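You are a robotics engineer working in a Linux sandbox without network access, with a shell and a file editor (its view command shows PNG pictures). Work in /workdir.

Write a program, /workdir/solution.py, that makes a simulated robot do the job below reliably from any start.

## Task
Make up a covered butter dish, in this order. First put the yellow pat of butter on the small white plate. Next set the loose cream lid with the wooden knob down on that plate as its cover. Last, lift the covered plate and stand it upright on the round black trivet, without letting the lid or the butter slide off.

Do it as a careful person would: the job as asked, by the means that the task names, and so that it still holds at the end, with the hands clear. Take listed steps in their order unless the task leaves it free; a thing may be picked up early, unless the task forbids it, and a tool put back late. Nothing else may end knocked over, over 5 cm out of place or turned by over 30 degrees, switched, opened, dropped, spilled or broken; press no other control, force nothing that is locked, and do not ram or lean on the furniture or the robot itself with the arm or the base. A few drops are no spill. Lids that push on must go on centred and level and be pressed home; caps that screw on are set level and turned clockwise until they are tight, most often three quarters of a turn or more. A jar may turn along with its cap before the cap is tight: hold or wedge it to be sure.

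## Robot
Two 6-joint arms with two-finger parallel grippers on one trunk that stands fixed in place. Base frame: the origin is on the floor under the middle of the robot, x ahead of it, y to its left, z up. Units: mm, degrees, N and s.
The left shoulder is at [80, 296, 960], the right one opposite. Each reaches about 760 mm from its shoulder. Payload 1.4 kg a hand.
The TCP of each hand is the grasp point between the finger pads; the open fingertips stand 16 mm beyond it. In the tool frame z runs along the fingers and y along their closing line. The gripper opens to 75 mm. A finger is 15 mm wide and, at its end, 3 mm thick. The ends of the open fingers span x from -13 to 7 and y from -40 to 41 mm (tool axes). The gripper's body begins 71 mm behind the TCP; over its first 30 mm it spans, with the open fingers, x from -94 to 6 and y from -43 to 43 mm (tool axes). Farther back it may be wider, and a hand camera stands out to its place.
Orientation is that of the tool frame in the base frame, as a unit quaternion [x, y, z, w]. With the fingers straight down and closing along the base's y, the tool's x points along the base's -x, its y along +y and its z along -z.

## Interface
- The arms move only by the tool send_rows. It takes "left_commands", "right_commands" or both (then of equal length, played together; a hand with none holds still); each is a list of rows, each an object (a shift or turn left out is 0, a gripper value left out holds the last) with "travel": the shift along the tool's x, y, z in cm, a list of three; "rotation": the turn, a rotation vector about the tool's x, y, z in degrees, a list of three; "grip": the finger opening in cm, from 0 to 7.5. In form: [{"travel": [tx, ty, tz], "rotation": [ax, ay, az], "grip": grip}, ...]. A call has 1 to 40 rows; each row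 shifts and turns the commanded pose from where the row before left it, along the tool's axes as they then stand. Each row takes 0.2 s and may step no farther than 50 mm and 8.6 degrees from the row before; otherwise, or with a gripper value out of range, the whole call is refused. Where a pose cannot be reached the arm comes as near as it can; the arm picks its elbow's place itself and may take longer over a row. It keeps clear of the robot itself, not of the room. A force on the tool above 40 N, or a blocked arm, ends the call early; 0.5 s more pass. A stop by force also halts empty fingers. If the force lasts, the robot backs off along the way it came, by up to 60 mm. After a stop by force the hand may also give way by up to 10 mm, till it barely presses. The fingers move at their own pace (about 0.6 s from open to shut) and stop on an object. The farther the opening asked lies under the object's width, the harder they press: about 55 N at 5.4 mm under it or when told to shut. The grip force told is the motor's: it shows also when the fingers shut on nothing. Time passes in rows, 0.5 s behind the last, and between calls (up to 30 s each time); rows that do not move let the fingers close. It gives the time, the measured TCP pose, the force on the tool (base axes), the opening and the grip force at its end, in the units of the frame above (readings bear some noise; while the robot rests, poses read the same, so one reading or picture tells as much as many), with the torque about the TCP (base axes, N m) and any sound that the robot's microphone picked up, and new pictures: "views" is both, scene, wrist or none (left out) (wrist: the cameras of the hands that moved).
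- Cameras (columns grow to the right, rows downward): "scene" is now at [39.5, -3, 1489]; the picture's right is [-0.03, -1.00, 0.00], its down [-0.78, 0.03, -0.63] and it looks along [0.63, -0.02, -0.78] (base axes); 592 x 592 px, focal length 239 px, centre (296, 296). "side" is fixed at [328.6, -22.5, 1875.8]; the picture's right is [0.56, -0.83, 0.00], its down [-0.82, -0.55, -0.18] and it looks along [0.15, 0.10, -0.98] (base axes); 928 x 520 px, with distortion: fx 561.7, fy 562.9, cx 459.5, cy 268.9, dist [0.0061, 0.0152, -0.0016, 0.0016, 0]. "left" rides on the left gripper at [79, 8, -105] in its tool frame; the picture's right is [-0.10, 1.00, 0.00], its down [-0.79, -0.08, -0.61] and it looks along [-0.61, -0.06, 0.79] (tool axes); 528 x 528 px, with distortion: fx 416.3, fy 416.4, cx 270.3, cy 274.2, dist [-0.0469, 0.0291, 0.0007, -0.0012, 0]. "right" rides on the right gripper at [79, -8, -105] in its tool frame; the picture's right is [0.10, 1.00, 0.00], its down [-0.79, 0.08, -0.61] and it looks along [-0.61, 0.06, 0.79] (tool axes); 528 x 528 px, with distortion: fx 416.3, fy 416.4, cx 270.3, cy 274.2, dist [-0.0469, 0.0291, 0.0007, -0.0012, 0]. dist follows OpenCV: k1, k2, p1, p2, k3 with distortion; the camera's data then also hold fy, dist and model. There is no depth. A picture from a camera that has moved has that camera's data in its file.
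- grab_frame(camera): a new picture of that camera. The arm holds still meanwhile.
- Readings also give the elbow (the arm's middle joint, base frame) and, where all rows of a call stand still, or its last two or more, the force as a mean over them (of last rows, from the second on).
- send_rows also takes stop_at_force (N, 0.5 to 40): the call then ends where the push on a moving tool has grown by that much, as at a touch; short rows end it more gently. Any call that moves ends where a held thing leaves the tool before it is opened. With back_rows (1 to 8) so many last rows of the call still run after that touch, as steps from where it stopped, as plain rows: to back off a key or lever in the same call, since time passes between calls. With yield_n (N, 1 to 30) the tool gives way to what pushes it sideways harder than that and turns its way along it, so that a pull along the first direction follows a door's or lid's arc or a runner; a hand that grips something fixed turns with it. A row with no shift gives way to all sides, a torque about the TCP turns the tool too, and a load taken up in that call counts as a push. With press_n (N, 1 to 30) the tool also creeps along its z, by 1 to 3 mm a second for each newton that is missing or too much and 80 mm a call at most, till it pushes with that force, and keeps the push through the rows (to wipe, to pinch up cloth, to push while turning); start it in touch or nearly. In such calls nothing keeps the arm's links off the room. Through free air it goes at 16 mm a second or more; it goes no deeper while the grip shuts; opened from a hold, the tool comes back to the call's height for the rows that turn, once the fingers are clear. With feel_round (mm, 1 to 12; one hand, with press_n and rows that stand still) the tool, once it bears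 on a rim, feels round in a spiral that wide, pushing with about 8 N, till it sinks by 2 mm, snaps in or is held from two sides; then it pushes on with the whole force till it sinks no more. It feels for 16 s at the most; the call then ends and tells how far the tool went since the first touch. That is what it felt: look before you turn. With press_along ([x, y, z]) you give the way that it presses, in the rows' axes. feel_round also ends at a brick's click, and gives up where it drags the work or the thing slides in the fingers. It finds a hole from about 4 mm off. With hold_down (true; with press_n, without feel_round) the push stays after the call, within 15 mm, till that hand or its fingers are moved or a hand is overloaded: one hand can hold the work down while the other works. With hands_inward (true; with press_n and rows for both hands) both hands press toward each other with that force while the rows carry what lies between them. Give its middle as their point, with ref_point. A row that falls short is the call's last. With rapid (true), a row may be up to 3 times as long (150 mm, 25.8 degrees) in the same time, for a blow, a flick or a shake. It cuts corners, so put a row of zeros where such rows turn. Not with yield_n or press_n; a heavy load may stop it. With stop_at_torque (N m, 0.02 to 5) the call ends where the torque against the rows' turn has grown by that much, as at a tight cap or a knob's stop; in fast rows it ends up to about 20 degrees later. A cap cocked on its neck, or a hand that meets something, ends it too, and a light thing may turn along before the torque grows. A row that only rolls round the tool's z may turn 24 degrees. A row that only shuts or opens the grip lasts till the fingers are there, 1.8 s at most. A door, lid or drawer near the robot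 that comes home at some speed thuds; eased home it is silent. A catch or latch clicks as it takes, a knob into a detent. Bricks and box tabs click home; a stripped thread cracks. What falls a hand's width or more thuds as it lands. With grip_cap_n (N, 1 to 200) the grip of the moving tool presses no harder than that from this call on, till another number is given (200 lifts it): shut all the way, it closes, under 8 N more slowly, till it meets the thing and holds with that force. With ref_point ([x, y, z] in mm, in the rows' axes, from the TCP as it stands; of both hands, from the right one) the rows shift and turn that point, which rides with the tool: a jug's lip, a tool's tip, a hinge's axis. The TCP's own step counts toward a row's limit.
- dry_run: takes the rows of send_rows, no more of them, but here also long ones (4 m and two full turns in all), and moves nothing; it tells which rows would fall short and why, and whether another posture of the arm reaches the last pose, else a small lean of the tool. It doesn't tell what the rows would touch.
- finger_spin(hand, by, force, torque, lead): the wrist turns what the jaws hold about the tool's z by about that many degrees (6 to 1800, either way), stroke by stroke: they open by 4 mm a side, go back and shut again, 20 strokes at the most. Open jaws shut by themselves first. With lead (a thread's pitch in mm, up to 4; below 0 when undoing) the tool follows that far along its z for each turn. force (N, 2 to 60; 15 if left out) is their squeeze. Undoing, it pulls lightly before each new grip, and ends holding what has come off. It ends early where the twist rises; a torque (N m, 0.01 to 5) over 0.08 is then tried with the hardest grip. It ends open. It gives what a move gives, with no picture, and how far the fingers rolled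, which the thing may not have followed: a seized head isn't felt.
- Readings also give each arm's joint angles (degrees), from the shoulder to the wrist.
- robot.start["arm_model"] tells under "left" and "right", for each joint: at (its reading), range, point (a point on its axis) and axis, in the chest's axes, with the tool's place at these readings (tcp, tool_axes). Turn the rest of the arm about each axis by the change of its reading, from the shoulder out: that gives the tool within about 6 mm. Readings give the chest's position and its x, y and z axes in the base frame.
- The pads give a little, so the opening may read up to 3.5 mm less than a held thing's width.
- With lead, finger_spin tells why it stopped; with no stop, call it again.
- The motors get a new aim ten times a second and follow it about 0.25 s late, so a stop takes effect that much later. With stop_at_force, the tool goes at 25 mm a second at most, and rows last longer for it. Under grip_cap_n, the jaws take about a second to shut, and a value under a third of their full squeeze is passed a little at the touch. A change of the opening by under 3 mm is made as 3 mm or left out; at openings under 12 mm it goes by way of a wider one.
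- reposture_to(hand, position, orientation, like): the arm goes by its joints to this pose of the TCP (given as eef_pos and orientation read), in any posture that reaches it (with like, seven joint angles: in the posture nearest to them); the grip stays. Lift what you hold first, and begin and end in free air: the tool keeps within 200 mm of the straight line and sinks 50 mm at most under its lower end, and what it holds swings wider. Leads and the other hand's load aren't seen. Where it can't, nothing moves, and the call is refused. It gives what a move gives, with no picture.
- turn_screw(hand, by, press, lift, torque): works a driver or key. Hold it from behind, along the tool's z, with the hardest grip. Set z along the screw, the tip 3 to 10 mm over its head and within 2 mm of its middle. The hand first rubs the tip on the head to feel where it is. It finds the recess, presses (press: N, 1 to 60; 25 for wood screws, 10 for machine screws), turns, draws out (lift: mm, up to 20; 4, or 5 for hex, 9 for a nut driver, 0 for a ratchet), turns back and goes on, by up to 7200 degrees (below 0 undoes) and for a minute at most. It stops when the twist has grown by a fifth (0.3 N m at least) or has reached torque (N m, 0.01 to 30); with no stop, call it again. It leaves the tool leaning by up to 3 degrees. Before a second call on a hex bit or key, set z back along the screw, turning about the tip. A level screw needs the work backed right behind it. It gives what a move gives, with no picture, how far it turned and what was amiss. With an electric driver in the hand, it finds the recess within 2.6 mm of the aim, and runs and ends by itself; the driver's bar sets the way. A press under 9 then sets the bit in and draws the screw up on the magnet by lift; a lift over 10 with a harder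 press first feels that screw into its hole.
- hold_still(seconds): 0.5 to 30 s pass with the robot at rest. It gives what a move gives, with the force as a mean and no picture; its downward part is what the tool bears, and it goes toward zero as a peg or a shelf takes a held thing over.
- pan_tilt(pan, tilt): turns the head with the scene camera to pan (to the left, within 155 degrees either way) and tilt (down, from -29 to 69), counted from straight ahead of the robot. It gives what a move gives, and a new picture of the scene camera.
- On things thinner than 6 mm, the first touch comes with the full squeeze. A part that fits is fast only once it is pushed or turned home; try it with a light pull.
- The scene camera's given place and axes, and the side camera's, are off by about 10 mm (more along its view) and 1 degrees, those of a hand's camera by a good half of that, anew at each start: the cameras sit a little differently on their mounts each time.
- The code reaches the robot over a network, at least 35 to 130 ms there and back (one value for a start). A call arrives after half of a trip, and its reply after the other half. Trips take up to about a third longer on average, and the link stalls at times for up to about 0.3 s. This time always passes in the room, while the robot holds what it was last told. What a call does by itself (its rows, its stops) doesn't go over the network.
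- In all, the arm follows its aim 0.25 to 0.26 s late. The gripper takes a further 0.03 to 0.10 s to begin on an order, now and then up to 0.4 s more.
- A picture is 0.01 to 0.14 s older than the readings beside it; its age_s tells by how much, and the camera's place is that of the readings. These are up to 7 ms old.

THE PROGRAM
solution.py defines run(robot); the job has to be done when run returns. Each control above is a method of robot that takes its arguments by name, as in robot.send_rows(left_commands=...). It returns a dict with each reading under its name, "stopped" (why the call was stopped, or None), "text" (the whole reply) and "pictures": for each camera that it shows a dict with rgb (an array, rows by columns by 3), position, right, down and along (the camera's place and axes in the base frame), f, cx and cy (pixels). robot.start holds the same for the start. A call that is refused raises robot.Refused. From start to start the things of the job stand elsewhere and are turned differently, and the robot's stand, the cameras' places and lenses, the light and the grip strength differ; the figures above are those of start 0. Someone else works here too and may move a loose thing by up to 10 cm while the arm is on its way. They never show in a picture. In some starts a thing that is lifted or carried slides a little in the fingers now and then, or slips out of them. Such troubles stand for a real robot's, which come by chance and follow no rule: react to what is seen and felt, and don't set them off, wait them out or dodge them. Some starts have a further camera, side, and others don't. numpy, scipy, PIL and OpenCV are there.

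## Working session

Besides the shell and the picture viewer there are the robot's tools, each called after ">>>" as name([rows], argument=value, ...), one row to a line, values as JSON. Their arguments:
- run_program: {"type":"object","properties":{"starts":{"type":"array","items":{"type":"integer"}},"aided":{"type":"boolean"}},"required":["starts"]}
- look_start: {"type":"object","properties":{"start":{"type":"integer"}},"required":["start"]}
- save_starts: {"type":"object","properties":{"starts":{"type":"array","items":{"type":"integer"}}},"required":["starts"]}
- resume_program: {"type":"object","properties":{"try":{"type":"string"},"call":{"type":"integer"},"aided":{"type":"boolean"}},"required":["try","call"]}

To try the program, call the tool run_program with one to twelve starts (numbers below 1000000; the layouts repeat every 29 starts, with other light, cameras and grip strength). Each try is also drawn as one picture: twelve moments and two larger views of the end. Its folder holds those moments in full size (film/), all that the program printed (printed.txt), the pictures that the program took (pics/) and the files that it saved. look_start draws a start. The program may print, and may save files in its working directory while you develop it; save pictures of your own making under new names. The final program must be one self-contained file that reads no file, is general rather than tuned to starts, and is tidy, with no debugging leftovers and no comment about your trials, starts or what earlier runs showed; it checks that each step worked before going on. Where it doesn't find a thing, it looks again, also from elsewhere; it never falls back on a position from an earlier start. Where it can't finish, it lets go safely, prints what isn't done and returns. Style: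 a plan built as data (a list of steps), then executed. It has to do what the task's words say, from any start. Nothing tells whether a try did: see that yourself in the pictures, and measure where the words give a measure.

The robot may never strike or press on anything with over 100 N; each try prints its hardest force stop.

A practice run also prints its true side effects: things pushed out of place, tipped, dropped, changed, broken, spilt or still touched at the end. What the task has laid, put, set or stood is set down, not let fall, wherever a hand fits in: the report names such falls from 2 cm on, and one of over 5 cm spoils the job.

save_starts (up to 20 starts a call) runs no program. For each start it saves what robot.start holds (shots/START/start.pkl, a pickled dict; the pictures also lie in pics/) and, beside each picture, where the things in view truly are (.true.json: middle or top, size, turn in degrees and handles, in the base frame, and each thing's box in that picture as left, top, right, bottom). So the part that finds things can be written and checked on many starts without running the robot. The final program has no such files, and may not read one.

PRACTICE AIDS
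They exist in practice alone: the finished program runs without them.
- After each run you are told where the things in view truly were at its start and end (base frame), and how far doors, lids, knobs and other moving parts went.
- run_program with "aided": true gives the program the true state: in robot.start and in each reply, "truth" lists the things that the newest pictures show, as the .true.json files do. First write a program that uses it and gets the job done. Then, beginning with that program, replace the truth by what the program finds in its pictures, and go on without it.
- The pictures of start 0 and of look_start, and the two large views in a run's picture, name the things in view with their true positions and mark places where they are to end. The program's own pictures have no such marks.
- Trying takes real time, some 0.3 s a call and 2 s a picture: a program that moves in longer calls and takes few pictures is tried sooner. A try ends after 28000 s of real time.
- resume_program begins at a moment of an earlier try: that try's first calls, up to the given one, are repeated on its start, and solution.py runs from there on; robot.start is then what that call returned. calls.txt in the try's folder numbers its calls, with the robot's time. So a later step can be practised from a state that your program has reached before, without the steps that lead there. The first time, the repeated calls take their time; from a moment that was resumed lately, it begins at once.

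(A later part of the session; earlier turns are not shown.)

```bash
cd /workdir/dev; cat src/a_geo.py src/b_vision.py
```

```text
"""Make up a covered butter dish: butter on the plate, lid on the plate, plate on the trivet.

The things are found by fitting their outlines to the pictures of the head and hand cameras.
Every fit also corrects the arms' joint readings. Units are mm, degrees and N.
"""
from dataclasses import dataclass, replace
from itertools import product
from typing import Callable, NamedTuple

import cv2
import numpy as np
from scipy.spatial.transform import Rotation

UP = np.array([0., 0., 1.])
SIDES = {'left': 1, 'right': -1}


class Setback(Exception):
    """A step did not go as planned and has to be begun again."""


# ---------------------------------------------------------------- geometry

def turn(vector):
    return cv2.Rodrigues(np.radians(np.asarray(vector, float)))[0]


def turn_vector(R):
    return Rotation.from_matrix(R).as_rotvec(degrees=True)


def norm(v):
    return np.linalg.norm(v, axis=-1)


def unit(v):
    return v / np.maximum(norm(v), 1e-9)[..., None]


def wrap(angle):
    return (angle + 180) % 360 - 180


def heading(v):
    return np.degrees(np.arctan2(v[1], v[0]))


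def toward(yaw):
    return turn(yaw * UP)[:, 0]


def facing(yaw, lean, roll=0):
    """Tool axes with the fingers leaning from straight down toward the heading yaw."""
    return turn(yaw * UP) @ turn([0, -lean, 0]) @ np.diag([-1., 1., -1.]) @ turn(roll * UP)


class Pose(NamedTuple):
    p: np.ndarray
    R: np.ndarray

    def __matmul__(self, other):
        return Pose(self.p + self.R @ other.p, self.R @ other.R)

    def inverse(self):
        return Pose(-self.R.T @ self.p, self.R.T)

    def apply(self, points):
        return np.asarray(points) @ self.R.T + self.p

    def raised(self, height):
        return Pose(self.p + height * UP, self.R)

    def backed(self, distance):
        return Pose(self.p - distance * self.R[:, 2], self.R)

    def nudged(self, step):
        return Pose(self.p + step[:3], turn(step[3:]) @ self.R)

    def minus(self, other):
        return np.r_[self.p - other.p, turn_vector(self.R @ other.R.T)]

    def tilt(self):
        return np.degrees(np.arccos(np.clip(self.R[2, 2], -1, 1)))

    def tipping(self):
        """The pose without its turn about its own axis."""
        return Pose(self.p, turn(self.tilt() * unit(np.cross(UP, self.R[:, 2]))))


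def cheapest(choices):
    return min(choices, key=lambda choice: choice[0])


def upright(position, yaw=0):
    return Pose(np.asarray(position, float), turn(yaw * UP))


def apart(a, b):
    return norm((a.p - b.p)[:2])


class Kinematics:
    """One arm: base yaw, three pitch joints, wrist yaw and wrist roll."""

    def __init__(self, start, side):
        model, used = start['arm_model'][side], [0, 1, 3, 4, 5, 6]
        chest = Pose(np.array(start['chest position']), np.array(start['chest axes']).T)
        self.at, self.limits = np.array(model['at'])[used], np.array(model['range'])[used]
        self.points = points = chest.apply(model['point'])[used]
        self.axes = axes = unit(np.array(model['axis'])[used] @ chest.R.T)
        self.tool = Pose(chest.apply(model['tcp']),
                         Rotation.from_matrix(chest.R @ np.array(model['tool_axes']).T).as_matrix())
        along = np.linalg.lstsq(np.c_[axes[4], -axes[5]], points[5] - points[4], rcond=None)[0]
        wrist = points[5] + along[1] * axes[5]
        self.wrist = self.tool.inverse().apply(wrist)
        self.base = points[0] * [1, 1, 0]
        self.shoulder = np.array([norm((points[1] - self.base)[:2]), points[1][2]])
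        self.links = norm(np.diff([*points[1:4], wrist], axis=0))
        across = np.cross(UP, toward(self.bearing(wrist)))
        z = self.tool.R[:, 2]
        self.signs = np.sign(np.sum(axes * [UP, across, across, across, np.cross(z, across), z], 1))
        self.zero = self.at - self.signs * self.angles(self.tool)

    def bearing(self, point):
        return heading(point - self.base)

    def angles(self, pose):
        wrist = pose.apply(self.wrist) - self.base
        out, (x, y, z) = unit(wrist * [1, 1, 0]), pose.R.T
        pitch = np.arctan2(z @ out, z[2])
        upper, fore, hand = self.links
        r, h = [wrist @ out, wrist[2]] - self.shoulder - hand * np.array([np.sin(pitch), np.cos(pitch)])
        elbow = np.arccos(np.clip((r ** 2 + h ** 2 - upper ** 2 - fore ** 2) / (2 * upper * fore), -1, 1))
        lift = np.arctan2(r, h) - np.arctan2(fore * np.sin(elbow), upper + fore * np.cos(elbow))
        under = np.cos(pitch) * out - np.sin(pitch) * UP
        rest = [lift, elbow, pitch - lift - elbow, np.arcsin(z[1] * out[0] - z[0] * out[1]),
                np.arctan2(-under @ y, under @ x)]
        return np.r_[heading(wrist), wrap(np.degrees(rest))]

    def solve(self, pose):
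        return self.zero + self.signs * self.angles(pose)

    def margin(self, joints):
        """Degrees left to a stretched elbow, or three times those to a joint's limit if that is less."""
        elbow = self.signs[2] * (joints[2] - self.zero[2])
        return min(elbow - 12, 3 * np.min(np.minimum(joints - self.limits[:, 0], self.limits[:, 1] - joints)))

    def chain(self, joints):
        """The tool's pose, and each joint's axis and a point on it."""
        link, axes, points = upright([0, 0, 0]), [], []
        for axis, point, angle in zip(self.axes, self.points, joints - self.at):
            axes.append(link.R @ axis)
            points.append(link.apply(point))
            R = turn(axis * angle)
            link = link @ Pose(point - R @ point, R)
        return link @ self.tool, np.array(axes), np.array(points)

    def pose(self, joints):
        return self.chain(joints)[0]


# ---------------------------------------------------------------- outlines in pictures

def rings(profile, count=72):
    a = np.linspace(0, 2 * np.pi, count, endpoint=False)
    return np.concatenate([np.c_[r * np.cos(a), r * np.sin(a), np.full(count, z)] for r, z in profile])


def rounded_block(size, radius):
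    corner = np.array(size) / 2 - radius + radius * unit(np.array(list(product((0, .5, 1), repeat=3))[1:]))
    return np.concatenate([corner * signs for signs in product((1, -1), repeat=3)]) + UP * size[2] / 2


# How well a step in (brightness, yellowness, redness) from outside to inside fits an edge.
def pale(step):
    return np.maximum(step[..., 0], -0.5 * step[..., 0]) + 3 * step[..., 1]


def yellow(step):
    return step[..., 1]


def brown(step):
    return step[..., 1] + step[..., 2]


def dark(step):
    return -step[..., 0]


class Part(NamedTuple):
    cloud: np.ndarray
    contrast: Callable
    samples: int
    tints: tuple        # the least and the most that its colour differs from the colour around it
    motley: float = 1   # how uneven the yellowness around it may be


SHAPES = {
    'trivet': [Part(rings([(88, 13), (88.5, 18)]), dark, 80, ((-3, -.12, -.08), (-.12, .12, .08)))],
    'plate': [Part(rings([(79.5, 20.2), (69.4, 11.1), (40, 0)]), pale, 80, ((-.8, .02, -.05), (2, .25, .1)))],
    'lid': [Part(rings([(55.2, 1.3), (55, 16.6), (50.3, 21.6), (10, 27.5)]), pale, 70,
                 ((-.8, .01, -.05), (2, .35, .1))),
            Part(rings([(8.7, 36), (10.2, 37.4), (10.2, 40.6), (9.3, 43.2)], 24), brown, 20,
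                 ((-1.5, .08, .05), (.2, .8, .4)))],
    'butter': [Part(rounded_block((45, 39.5, 22.9), 5), yellow, 60, ((-.9, .22, -.06), (.8, .8, .16)), .12)],
}
FINGER = np.array([[7.1, 20.7, -45.6], [6.9, 7.3, -13.2], [6.9, 2, 16], [3, 0, 16],
                   [-9.5, 0, 10.3], [-45.1, 0, -43]])


def cloud(shape):
    return np.concatenate([part.cloud for part in shape])


EXTENTS = {name: (norm(cloud(shape)[:, :2]).max(), cloud(shape)[:, 2].max()) for name, shape in SHAPES.items()}


def given_pose(picture):
    axes = np.c_[picture['right'], picture['down'], picture['along']]
    return Pose(np.array(picture['position'], float), Rotation.from_matrix(axes).as_matrix())


class Fit(NamedTuple):
    pose: Pose
    score: float
    covariance: np.ndarray
    width: float


class View:
    """A picture, the pose of its camera and the parts of it that are known to be hidden."""

    def __init__(self, picture, pose):
        self.pose = pose
        self.focal = np.array([picture['f'], picture.get('fy', picture['f'])])
        self.centre = np.array([picture['cx'], picture['cy']])
        self.distortion = picture.get('dist', np.zeros(5))
        rgb = cv2.GaussianBlur(np.asarray(picture['rgb'], np.float32), (0, 0), 0.7)
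        r, g, b = np.log(rgb + 20).transpose(2, 0, 1)
        self.colours = np.dstack([(r + g + b) / 3, (r + g) / 2 - b, r - g])
        self.size = np.array(r.shape[::-1])
        self.hidden, self.sought = np.zeros(r.shape, np.uint8), set()

    def lens(self, points):
        x, y = np.moveaxis(np.clip(points[..., :2] / np.maximum(points[..., 2:], 1), -3, 3), -1, 0)
        k1, k2, p1, p2, k3 = self.distortion
        r = x * x + y * y
        gain = 1 + r * (k1 + r * (k2 + r * k3))
        return np.stack([x * gain + 2 * p1 * x * y + p2 * (r + 2 * x * x),
                         y * gain + p1 * (r + 2 * y * y) + 2 * p2 * x * y], -1) * self.focal + self.centre

    def project(self, points):
        return self.lens((points - self.pose.p) @ self.pose.R)

    def width(self, shape, pose):
        return np.ptp(self.project(pose.apply(shape[0].cloud)), axis=0).max()

    def hide(self, points, margin=3):
        hull = cv2.convexHull(self.project(points).round().astype(np.int32))
        cv2.fillPoly(self.hidden, [hull], 1)
        cv2.polylines(self.hidden, [hull], True, 1, 2 * margin)

    def shows(self, pixels):
        column, row = np.moveaxis(np.clip(pixels, 0, self.size - 1).astype(int), -1, 0)
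        return np.all((pixels > 3) & (pixels < self.size - 4), -1) & (self.hidden[row, column] == 0)

    def sample(self, pixels, colours=None):
        grid = pixels.reshape(len(pixels), -1, 2).astype(np.float32)
        values = cv2.remap(self.colours if colours is None else colours, grid[..., 0], grid[..., 1],
                           cv2.INTER_LINEAR, borderMode=cv2.BORDER_REPLICATE)
        return values.reshape(*pixels.shape[:-1], 3)

    def edges(self, pixels, normals, reach, contrast):
        """The best edge within reach along each normal, and a weight from 0 to 1 for it."""
        steps, sideways = np.arange(-reach - 2., reach + 3), np.arange(-2., 3)
        strips = (pixels[:, None, None] + steps[:, None, None] * normals[:, None, None]
                  + sideways[:, None] * (normals[:, ::-1] * [-1, 1])[:, None, None])
        profile = self.sample(strips).mean(2)
        strength = contrast(profile[:, :-2] - profile[:, 2:])
        before, here, after, steps = strength[:, :-2], strength[:, 1:-1], strength[:, 2:], steps[2:-2]
        peaks = np.where((here >= before) & (here > after) & (here > 0), here, 0)
        best = np.arange(len(pixels)), np.argmax(peaks * np.exp(-0.5 * (steps / (0.8 * reach + 1)) ** 2), 1)
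        between = 0.5 * (before - after) / np.minimum(before - 2 * here + after, -1e-6)
        offsets = steps[best[1]] + np.clip(between[best], -.5, .5)
        return pixels + offsets[:, None] * normals, peaks[best] / (peaks[best] + 0.03)

    def outline(self, part, pose, count):
        """Points of a part that lie on its outline, and the outward normals there."""
        pixels = self.project(pose.apply(part.cloud)).astype(np.float32)
        hull = cv2.convexHull(pixels, returnPoints=False, clockwise=False).ravel()
        hull = np.r_[hull, hull[0]]
        sides = np.diff(pixels[hull], axis=0)
        ends = np.r_[0, np.cumsum(norm(sides) + 1e-6)]
        place = np.interp((np.arange(count) + .5) * ends[-1] / count, ends, np.arange(len(ends)))
        side, share = place.astype(int), place[:, None] % 1
        points = part.cloud[hull[side]] * (1 - share) + part.cloud[hull[side + 1]] * share
        return points, unit(sides[side, ::-1] * [1, -1])

    def outlines(self, shape, pose, share=1.):
        """Each part with what the later parts leave uncovered of its outline."""
        covers = []
        for part in reversed(shape):
            points, normals = self.outline(part, pose, int(share * part.samples))
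            pixels = self.project(pose.apply(points))
            free = np.ones(len(points), bool)
            for border, outward in covers:
                free &= np.max(np.sum((pixels[:, None] - border) * outward, 2), 1) > 1
            covers.append((pixels, normals))
            if free.any():
                yield part, points[free], normals[free]

    def refine(self, shape, pose, expected, spread, reaches):
        """Draw an outline onto the edges nearby; spread is the covariance about the expected pose."""
        prior = np.linalg.inv(spread)
        for reach in reaches:
            found = []
            for part, points, normals in self.outlines(shape, pose):
                pixels = self.project(pose.apply(points))
                found.append((points, normals, self.shows(pixels),
                              *self.edges(pixels, normals, reach, part.contrast)))
            points, normals, shown, edges, weights = map(np.concatenate, zip(*found))
            weights = weights * shown
            for _ in range(3):
                placed = pose.apply(points)
                pixels = self.project(placed + np.r_[np.zeros((1, 3)), 0.1 * np.eye(3)][:, None])
                miss = np.sum((pixels[0] - edges) * normals, 1)
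                slope = 10 * np.sum((pixels[1:] - pixels[0]) * normals, 2).T
                J = np.c_[slope, np.radians(np.cross(placed - pose.p, slope))]
                weighted = J.T * (weights / (1 + (miss / (0.3 * reach)) ** 2)) ** 2
                information = weighted @ J + prior
                pose = pose.nudged(-np.linalg.solve(information, weighted @ miss + prior @ pose.minus(expected)))
        score = weights @ np.exp(-0.5 * (miss / 0.9) ** 2) / max(shown.sum(), 0.4 * len(shown))
        return Fit(pose, score, np.linalg.inv(information), self.width(shape, pose))

    def tint(self, part, pose):
        """The colour inside a part's outline less that around it, and how uneven the latter is."""
        pixels = self.project(pose.apply(self.outline(part, pose, part.samples)[0]))
        middle, samples = pixels.mean(0), []
        for scales in ((.6, .75), (1.3, 1.5)):
            ring = np.concatenate([middle + scale * (pixels - middle) for scale in scales])
            samples.append(self.sample(ring)[self.shows(ring)])
        if min(map(len, samples)) < 9:
            return np.mean(part.tints, 0), 0
        inside, around = (np.median(colours, 0) for colours in samples)
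        return inside - around, np.percentile(np.abs(samples[1] - around)[:, 1], 75)

    def coloured_like(self, shape, pose):
        tints = [(part, *self.tint(part, pose)) for part in shape]
        return all(np.all(np.clip(tint, *part.tints) == tint) and motley < part.motley for part, tint, motley in tints)

    def search(self, shape, seeds, spread, tries=4000, keep=6):
        """Fits of a shape near any of the seed poses, the best first."""
        gap = float(np.clip(self.width(shape, seeds[len(seeds) // 2]) / 25, 1.5, 8))
        blurred = cv2.GaussianBlur(self.colours, (0, 0), gap / 3)
        steps = np.random.default_rng(0).normal(size=(max(tries // len(seeds), 150), 6))
        steps[0] = 0
        steps = steps @ np.linalg.cholesky(spread).T
        turns = Rotation.from_rotvec(steps[:, 3:], degrees=True).as_matrix()
        hits = []
        for seed in seeds:
            scores = 0
            for part, points, normals in self.outlines(shape, seed, 0.5):
                pixels = self.project(points @ (turns @ seed.R).transpose(0, 2, 1) + seed.p + steps[:, None, :3])
                step = part.contrast(self.sample(pixels - gap * normals, blurred)
                                     - self.sample(pixels + gap * normals, blurred))
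                shown = self.shows(pixels)
                scores += np.sum(shown * step / (np.abs(step) + 0.1), 1) / np.maximum(shown.sum(1), len(points) / 2)
            hits += [(scores[i], seed.nudged(steps[i]), seed) for i in np.argsort(-scores)[:keep // len(seeds) + 1]]
        hits.sort(key=lambda hit: -hit[0])
        reaches = [max(2, round(gap * share)) for share in (1.8, 1.2, .8, .5, .3, .2)]
        fits = [self.refine(shape, pose, seed, spread, reaches) for _, pose, seed in hits[:keep]]
        fits.append(self.refine(shape, seeds[0], seeds[0], spread, (3, 2, 2)))
        return sorted(fits, key=lambda fit: -fit.score)


def fingers(opening, corners=FINGER):
    return [(corners + [0, opening / 2, 0]) * [1, sign, 1] for sign in (1, -1)]


def fit_mount(view, nominal, opening):
    """A hand camera's pose in the tool frame, from the outlines of the fingers, and the fit's score."""
    points, ahead = [], []
    for sign, corners in zip((1, -1), fingers(opening)):
        for a, b, count in zip(corners, corners[1:], (8, 8, 1, 4, 10)):
            points.extend(np.linspace(a, b, count + 2)[1:-1])
            ahead.extend([sign * unit(b - a)] * count)
    points = np.array(points)

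    def project(mount, shift=0):
        return view.lens((points + shift - mount.p) @ mount.R)

    normals = unit(project(nominal, np.array(ahead)) - project(nominal))[:, ::-1] * [-1, 1]
    shifts = np.array(list(product(range(-15, 16), range(-14, 15), range(-16, 17, 2)))) @ nominal.R.T
    pixels = project(nominal, -shifts[:, None])
    step = dark(view.sample(pixels - 3 * normals) - view.sample(pixels + 3 * normals))
    mount = Pose(nominal.p + shifts[np.clip(step, 0, 0.5).sum(1).argmax()], nominal.R)
    prior = np.diag(np.repeat([8., 0.9], 3) ** -2)
    for reach in (8, 6, 4, 3, 2, 2):
        edges, weights = view.edges(project(mount), normals, reach, dark)
        for _ in range(3):
            miss = np.sum((project(mount) - edges) * normals, 1)
            J = np.array([np.sum((project(mount.nudged(nudge)) - project(mount)) * normals, 1) * 20
                          for nudge in 0.05 * np.eye(6)]).T
            weighted = J.T * (2 * weights / (1 + (miss / (0.3 * reach)) ** 2)) ** 2
            mount = mount.nudged(-np.linalg.solve(weighted @ J + prior, weighted @ miss + prior @ mount.minus(nominal)))
    return mount, np.mean(weights * np.exp(-0.5 * (miss / 0.7) ** 2))
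```

```bash
cd /workdir/dev; cat src/c_chart.py src/d_arm.py src/z_debug.py; cat brief.sh; ./build.sh
```

```text
# ---------------------------------------------------------------- where things are

# What a thing may rest on: the support, how near its middle, and how far over its base.
RESTS = {'butter': ('plate', 60, 6), 'lid': ('plate', 70, 13.6), 'plate': ('trivet', 70, 18)}


class Chart:
    """A Kalman filter over the errors of joints and head camera, the counter's height and the things' places."""

    SLOTS = {'left': slice(0, 6), 'right': slice(6, 12), 'scene': slice(12, 18),
             **{name: slice(19 + 2 * i, 21 + 2 * i) for i, name in enumerate(SHAPES)}}
    COUNTER = 18

    def __init__(self):
        self.state = np.r_[np.zeros(18), 910, np.zeros(8)]
        self.covariance = np.diag(np.r_[[2.2] * 12, 7, 7, 14, [.8] * 3, 8, [500] * 8] ** 2)
        self.yaws, self.askew = {}, {}

    def __getitem__(self, slot):
        return self.state[self.SLOTS[slot]]

    def __contains__(self, name):
        return name in self.yaws

    @property
    def counter(self):
        return self.state[self.COUNTER]

    def resting(self, name, place, yaw=0):
        """The pose that a thing has when it rests at this place."""
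        support, within, rise = RESTS.get(name, (None, 0, 0))
        stacked = support in self and norm(place - self[support]) < within
        return upright([*place, self.pose(support).p[2] + rise if stacked else self.counter], yaw)

    def pose(self, name):
        return self.askew.get(name) or self.resting(name, self[name], self.yaws[name])

    def gap(self, a, b):
        return norm(self[a] - self[b]) if a in self and b in self else np.inf

    def put(self, name, pose, doubt):
        slot = self.SLOTS[name]
        self.state[slot], self.yaws[name] = pose.p[:2], heading(pose.R[:, 0])
        self.covariance[slot], self.covariance[:, slot] = 0, 0
        self.loosen(name, [doubt ** 2] * 2)
        self.askew.pop(name, None)

    def forget(self, name):
        self.yaws.pop(name, None)

    def loosen(self, slot, variances):
        self.covariance[self.SLOTS[slot], self.SLOTS[slot]] += np.diag(variances)

    def correct(self, H, miss, noise):
        """Take in a measurement, unless it is too far off to be believed."""
        spread = H @ self.covariance @ H.T + noise
        if miss @ np.linalg.solve(spread, miss) > 30:
            return False
        gain = np.linalg.solve(spread, H @ self.covariance).T
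        self.state += gain @ miss
        self.covariance -= gain @ spread @ gain.T
        return True

    def jacobian(self, eye, name, point):
        """How the pose in which a camera sees a resting thing depends on the state."""
        H = np.zeros((6, len(self.state)))
        H[:, self.SLOTS[eye.name]] = -eye.motions(point)
        H[2, self.COUNTER] = 1
        if name:
            H[:2, self.SLOTS[name]] = np.eye(2)
        return H

    def spread(self, eye, name, point):
        H = self.jacobian(eye, name, point)
        return H @ self.covariance @ H.T

    @staticmethod
    def noise(eye, fit):
        ray = fit.pose.p - eye.camera.p
        noise = 0.5 * fit.covariance + np.diag([.5, .5, .7, *[.2 + 25 / fit.width] * 3]) ** 2
        noise[:3, :3] += np.outer(ray, ray) * (0.8 / fit.width) ** 2
        return noise

    def note(self, eye, name, fit):
        """Take in a sighting: of a thing where it was, of a moved thing, or of one that lies askew."""
        H, noise = self.jacobian(eye, name, fit.pose.p)[:5], self.noise(eye, fit)[:5, :5]
        for moved in (False, True):
            if moved or name not in self:
                self.put(name, fit.pose, 100)
            self.loosen(name, [1, 1])
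            expected = self.resting(name, self[name])
            miss = np.r_[fit.pose.p - expected.p, np.degrees(np.cross(UP, fit.pose.R[:, 2]))[:2]]
            if self.correct(H, miss, noise):
                self.yaws[name] = heading(fit.pose.R[:, 0])
                self.askew.pop(name, None)
                return
        self.askew[name] = fit.pose

    def note_held(self, eye, arm, expected, fit):
        """Take in a sighting of what another arm holds."""
        H = np.zeros((3, len(self.state)))
        H[:, self.SLOTS[arm.name]] = arm.motions(expected.p)[:3]
        H[:, self.SLOTS[eye.name]] = -eye.motions(expected.p)[:3]
        self.correct(H, fit.pose.p - expected.p, 2 * self.noise(eye, fit)[:3, :3] + np.eye(3))


def swings(axes, pivots, point):
    """The shift and turn at a point for one degree about each axis."""
    return np.r_[np.radians(np.cross(axes, point - pivots)).T, axes.T]


# ---------------------------------------------------------------- head and arms

class Head:
    name = 'scene'

    def __init__(self, robot, chart):
        self.robot, self.chart = robot, chart
        self.given = given_pose(robot.start['pictures'][self.name])

    @property
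    def camera(self):
        error = self.chart[self.name]
        return self.given @ Pose(error[:3], turn(error[3:]))

    def look(self, pan, tilt):
        picture = self.robot.pan_tilt(pan=pan, tilt=tilt)['pictures'][self.name]
        self.chart.loosen(self.name, [.2] * 3 + [.003] * 3)
        self.given = given_pose(picture)
        return View(picture, self.camera)

    def motions(self, point):
        axes = self.given.R
        return np.c_[np.r_[axes, np.zeros((3, 3))], swings(axes.T, self.given.p, point)]


class Arm:
    """An arm with its hand camera. Poses are true ones: the readings corrected by the chart."""

    FRICTION = np.array([.1, .45, .35, .25, .1, .15])   # degrees that a joint trails its aim
    GIVE = np.array([0, .4, .8, 4.5, 4.5, 4.5])         # degrees per N m of load, shown in the readings
    SAG = np.array([0, 0, 0, .9, .9, .9])               # degrees per N m, not shown in the readings
    HAND = 1, np.array([-44, 0, -130])                  # a mass and its centre in the tool frame
    EMPTY = 0, np.zeros(3)

    def __init__(self, robot, chart, name):
        self.robot, self.chart, self.name = robot, chart, name
        self.kinematics = Kinematics(robot.start, name)
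        self.slack, self.lead, self.load = np.zeros(6), np.zeros(6), self.EMPTY
        self.read(robot.start)
        self.nominal = self.reading.inverse() @ given_pose(robot.start['pictures'][name])
        self.mount, self.mount_score, self.looked_from = self.nominal, 0, self.joints
        # The joints' errors mostly cancel at the fingertips.
        H = np.zeros((3, len(chart.state)))
        H[:, chart.SLOTS[name]] = self.motions(self.pose.p)[:3]
        chart.correct(H, np.zeros(3), 10 ** 2 * np.eye(3))

    def read(self, reply):
        self.reading = Pose(np.array(reply[f'{self.name}_eef_pos'], float),
                            Rotation.from_quat(reply[f'{self.name}_orientation']).as_matrix())
        self.joints = self.kinematics.solve(self.reading)
        self.opening = reply[f'{self.name}_opening']

    def torques(self, joints, *loads):
        tool, axes, pivots = self.kinematics.chain(joints)
        moments = sum(np.cross(tool.apply(centre) - pivots, -0.00981 * mass * UP) for mass, centre in loads)
        return np.sum(axes * moments, 1)

    def error(self, joints):
        """True less read joint angles: the charted errors, and the wrist's sag under hand and load."""
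        return self.chart[self.name] + self.SAG * self.torques(joints, self.HAND, self.load)

    @property
    def pose(self):
        return self.kinematics.pose(self.joints + self.error(self.joints))

    @property
    def camera(self):
        return self.pose @ self.mount

    def motions(self, point):
        return swings(*self.kinematics.chain(self.joints)[1:], point)

    def joints_for(self, pose):
        joints = self.kinematics.solve(pose)
        return joints - self.error(joints)

    def margin(self, pose):
        joints = self.kinematics.solve(pose)
        return min(self.kinematics.margin(joints), self.kinematics.margin(joints - self.chart[self.name]))

    def send(self, rows, **options):
        reply = self.robot.send_rows(**{f'{self.name}_commands': rows}, **options)
        self.read(reply)
        if reply['stopped']:
            self.slack = self.lead = np.zeros(6)
            raise Setback(f'the {self.name} arm was stopped: {reply["stopped"]}')

    def grip(self, opening, squeeze=None):
        options = {'grip_cap_n': squeeze} if squeeze else {}
        self.send([{'grip': opening / 10}] + [{}] * (6 if squeeze else 1), **options)

    def between(self, start, goal, share):
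        """A pose on the way to a goal; the way swings round the arm's base."""
        base, bearing = self.kinematics.base, self.kinematics.bearing
        swing = wrap(bearing(goal.p) - bearing(start.p))

        def swung(pose, angle):
            return upright(base, angle) @ Pose(pose.p - base, pose.R)

        return swung(start.nudged(share * swung(goal, -swing).minus(start)), share * swing)

    def way(self, goal, pace):
        """Joint angles, row by row, that ease from here to a goal by at most pace mm a row."""
        start = self.pose
        change = np.abs(self.GIVE * self.torques(self.joints, self.load) + self.lead).max()
        for count in range(1 + int(change), 200):
            shares = np.linspace(0, 1, count + 1)
            shares = shares - 0.5 * np.sin(2 * np.pi * shares) / (2 * np.pi)
            poses = [self.between(start, goal, share) for share in shares]
            way = np.array([self.joints_for(pose) for pose in poses])
            if min(map(self.margin, poses)) < min(0, self.margin(start)):
                way = way[0] + shares[:, None] * (way[-1] - way[0])
                poses = [self.kinematics.pose(joints) for joints in way]
            steps = np.array([b.minus(a) for a, b in zip(poses, poses[1:])])
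            if max(norm(steps[:, :3]).max(), 6 * norm(steps[:, 3:]).max()) < pace:
                break
        return way - way[0] + self.joints

    def move(self, goal, pace=35):
        """Go toward a pose as far as the arm reaches, leading each joint by its friction and its load."""
        start = self.pose
        stops = (self.between(start, goal, share) for share in np.linspace(1, 0, 20, endpoint=False))
        goal = next((pose for pose in stops if self.margin(pose) > min(0, self.margin(start))), start)
        way = self.way(goal, pace)
        for first in range(0, len(way) - 1, 40):
            leg = way[first:first + 41]
            slack, aims = self.slack, [leg[0] + self.slack + self.lead]
            for before, after in zip(leg, leg[1:]):
                slack = np.clip(slack + 3 * (after - before), -self.FRICTION, self.FRICTION)
                self.lead = self.lead + np.clip(-self.GIVE * self.torques(after, self.load) - self.lead, -1.5, 1.5)
                aims.append(after + slack + self.lead)
            poses = [self.kinematics.pose(aim) for aim in aims]
            steps = [a.inverse() @ b for a, b in zip(poses, poses[1:])]
            self.send([{'travel': (step.p / 10).tolist(), 'rotation': turn_vector(step.R).tolist()} for step in steps])
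            self.slack = np.clip(aims[-1] - self.lead - self.joints, -self.FRICTION, self.FRICTION)

    def settle(self, goal, within, pace=12, tries=5):
        """Go to a pose and correct until the hand is within so many mm of it."""
        for _ in range(tries):
            miss = goal.minus(self.pose)
            if max(norm(miss[:3]), norm(miss[3:])) < within:
                break
            self.move(goal, pace)

    def set_down(self, goal):
        """Lower a load gently to a pose, and hand its weight over."""
        self.settle(goal.raised(6), 2, 4, tries=3)
        self.load = self.EMPTY
        self.move(goal.raised(-1), 3)

    def look(self):
        picture = self.robot.grab_frame(camera=self.name)['pictures'][self.name]
        view = View(picture, None)
        if self.load is self.EMPTY and self.opening > 35 and self.mount_score < 0.7:
            mount, score = fit_mount(view, self.nominal, self.opening)
            if score > self.mount_score:
                self.mount, self.mount_score = mount, score
        self.chart.loosen(self.name, 0.002 * np.abs(self.joints - self.looked_from) + 0.003)
        self.looked_from, tool = self.joints, self.pose
        view.pose = self.camera
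        for finger in fingers(self.opening, np.r_[FINGER, [[-70, 0, -75], [7, 30, -65]]]):
            view.hide(tool.apply(finger))
        view.hidden[int(view.project(tool.apply([7, 0, -60]))[1]):] = 1
        return view

    def park(self):
        """Up, then out to the side, clear of the counter and of the head camera's sight."""
        sign = SIDES[self.name]
        goal = Pose(self.kinematics.base + 240 * toward(42 * sign) + 1030 * UP, facing(40 * sign, 15))
        if norm(goal.p - self.pose.p) > 40:
            rise = self.chart.counter + 95 - self.pose.p[2]
            if rise > 10:
                self.move(self.pose.raised(rise))
            self.move(goal)

    def face(self, point, source):
        """Look at a point from near the arm's base, clear of the other arm's way there from a source."""
        base, posts = self.kinematics.base, []
        lanes = np.linspace(base * [1, -1, 0], [point, source], 12)
        for height, radius, aside in product((1110, 1060), (260, 210), range(10, 60, 10)):
            place = base + radius * toward(self.kinematics.bearing(point) + aside * SIDES[self.name]) + height * UP
            lean = np.degrees(np.arctan2(norm((point - place)[:2]) + 120, height - 880)) - 16
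            post, room = Pose(place, facing(heading(point - place), lean)), norm((lanes - place)[..., :2]).min()
            posts.append((10 * max(15 - self.margin(post), 0) + max(280 - room, 0), post))
        self.move(cheapest(posts)[1])




# ---- development harness
import builtins, pickle, time, traceback
_OUT = open('out.txt', 'w')
_LOG = []
_T = {}
np.set_printoptions(precision=1, suppress=True, linewidth=200)
def _p(*a): builtins.print(*a, file=_OUT, flush=True)
def _truth(name):
    try:
        if name == 'butter': return np.array(_T['butter pat']['centre']) - [0, 0, 11]
        if name == 'trivet':
            t = _T['trivet']; return np.array(t['top']) - [0, 0, 18] if 'top' in t else np.array(t['centre']) - [0, 0, 9]
        t = _T['side plate' if name == 'plate' else name]
        return np.array(t['centre']) - [0, 0, 10 if name == 'plate' else 22]
    except KeyError: return None
class _Robot:
    def __init__(s, r): s._r, s.start, s.Refused, s.n, s.pic = r, r.start, r.Refused, 0, None
    def __getattr__(s, k):
        def f(**kw):
            rep = getattr(s._r, k)(**kw); s.n += 1
            d = {a: b for a, b in dict(rep).items() if a != 'text'}
            _LOG.append(('call', s.n, k, kw, d))
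            if rep.get('truth') and rep.get('pictures'):
                _T.clear(); _T.update({x['name']: x for x in rep['truth']})
            odd = [(a, b) for a, b in d.items() if 'reach' in a or 'sound' in a or (a == 'stopped' and b)]
            if odd: _p(s.n, '   !!', odd)
            s.last = rep if 'left_eef_pos' in rep else getattr(s, 'last', None)
            return rep
        return f
def _wrap(cls, name):
    def deco(fn):
        orig = getattr(cls, name)
        setattr(cls, name, lambda self, *a, **k: fn(orig, self, *a, **k))
    return deco
@_wrap(Arm, 'move')
def _(orig, self, goal, *a, **k):
    d = goal.p - self.pose.p
    try: orig(self, goal, *a, **k)
    finally:
        r = _R.last; h = self.name; Z = turn(-self.kinematics.bearing(goal.p) * UP); e = self.pose.minus(goal)
        _p(_R.n, ' move', h[0], goal.p.round().astype(int), 'by', (Z @ d).round().astype(int), 'err', Z @ e[:3], f'{norm(e[3:]):.1f}', 'F', Z @ r[h + '_ft_force'], 'w', self.opening, f'm{self.margin(goal):.0f}')
@_wrap(Arm, 'grip')
def _(orig, self, *a, **k):
    orig(self, *a, **k); _p(_R.n, ' grip', a, self.opening, _R.last[self.name + '_gripper_force'], 't', _R.last['time_s'])
def _name(shape): return [n for n in SHAPES if SHAPES[n][0] is shape[0]][0]
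@_wrap(View, 'search')
def _(orig, self, shape, seeds, spread, *a, **k):
    fits = orig(self, shape, seeds, spread, *a, **k); name = _name(shape)
    _LOG.append(('search', _R.n, name, tuple(self.pose), [(tuple(f.pose), f.score) for f in fits[:3]], np.packbits(self.hidden), [tuple(x) for x in seeds], spread, [p.cloud for p in shape]))
    t = _truth(name); f = fits[0]
    _p(_R.n, '   fit', name, len(seeds), f'{f.score:.2f}', '' if self.coloured_like(shape, f.pose) else 'COLOUR ' + ' '.join(str((100 * np.r_[self.tint(p, f.pose)]).round().astype(int)) for p in shape), f.pose.p, f'tilt {f.pose.tilt():.1f}', '' if t is None else f'-true {f.pose.p - t}')
    return fits
@_wrap(Chart, 'note')
def _(orig, self, eye, name, fit):
    before = self.pose(name).p if name in self else None
    orig(self, eye, name, fit); t = _truth(name)
    _p(_R.n, '   note', name, f'{fit.score:.2f}', self.pose(name).p, 'ASKEW' if name in self.askew else '', '' if before is None else f'inn {fit.pose.p - before} {fit.pose.tilt():.1f}', '' if t is None else f'-true {self.pose(name).p - t}', 'err', self[eye.name])
@_wrap(Chart, 'note_held')
def _(orig, self, eye, arm, expected, fit):
    a = arm.pose.p; orig(self, eye, arm, expected, fit)
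    _p(_R.n, '   held', f'{fit.score:.2f}', 'inn', fit.pose.p - expected.p, 'shift', arm.pose.p - a)
for _n in ('take', 'carry', 'release', 'survey'):
    def _mk(n):
        @_wrap(Job, n)
        def _(orig, self, *a, **k):
            _p(_R.n, '==', n, [getattr(x, 'words', '') for x in a]); return orig(self, *a, **k)
    _mk(_n)
@_wrap(Job, 'grasp')
def _(orig, self, step, arms, *a, **k):
    t = time.process_time(); out = orig(self, step, arms, *a, **k); arm, tool = out[:2]
    _p(_R.n, '  grasp', arm.name, tool.p, f'lean {180 - tool.tilt():.0f} skew {wrap(heading(tool.R[:, 2]) - arm.kinematics.bearing(tool.p)):.0f} m{arm.margin(tool):.0f} clear {self.clearance(tool, step):.0f} cpu {time.process_time() - t:.1f}')
    return out
@_wrap(Job, 'watch_cargo')
def _(orig, self, *a, **k):
    out = orig(self, *a, **k); c = self.cargo; t = _truth(c.step.thing); tt = _T.get({'plate': 'side plate'}.get(c.step.thing, c.step.thing), {}).get('tilt')
    _p(_R.n, '   hold', c.hold.p, 'up', c.hold.R[:, 2] * 57.3, 'at', c.pose.p, f'tilt {c.pose.tilt():.1f} ({tt})', '' if t is None else f'-true {c.pose.p - t}', out)
    return out
_run = run
def print(*a): _p('PRINT', *a); builtins.print(*a)
def run(robot):
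    global _R
    _R = _Robot(robot)
    try: _run(_R)
    except Exception: _p(traceback.format_exc()); builtins.print('EXC', traceback.format_exc().splitlines()[-1])
    finally: pickle.dump({'start': robot.start, 'log': _LOG}, open('log.pkl', 'wb'))
#!/bin/bash
# usage: brief.sh run pattern
sed 's/  */ /g; s/\[ /[/g; s/ \]/]/g; s/ err \[[^]]*\]$//' /workdir/runs/$1/out.txt | grep -E "$2" | cut -c1-${3:-170}
1274 /workdir/solution.py
```

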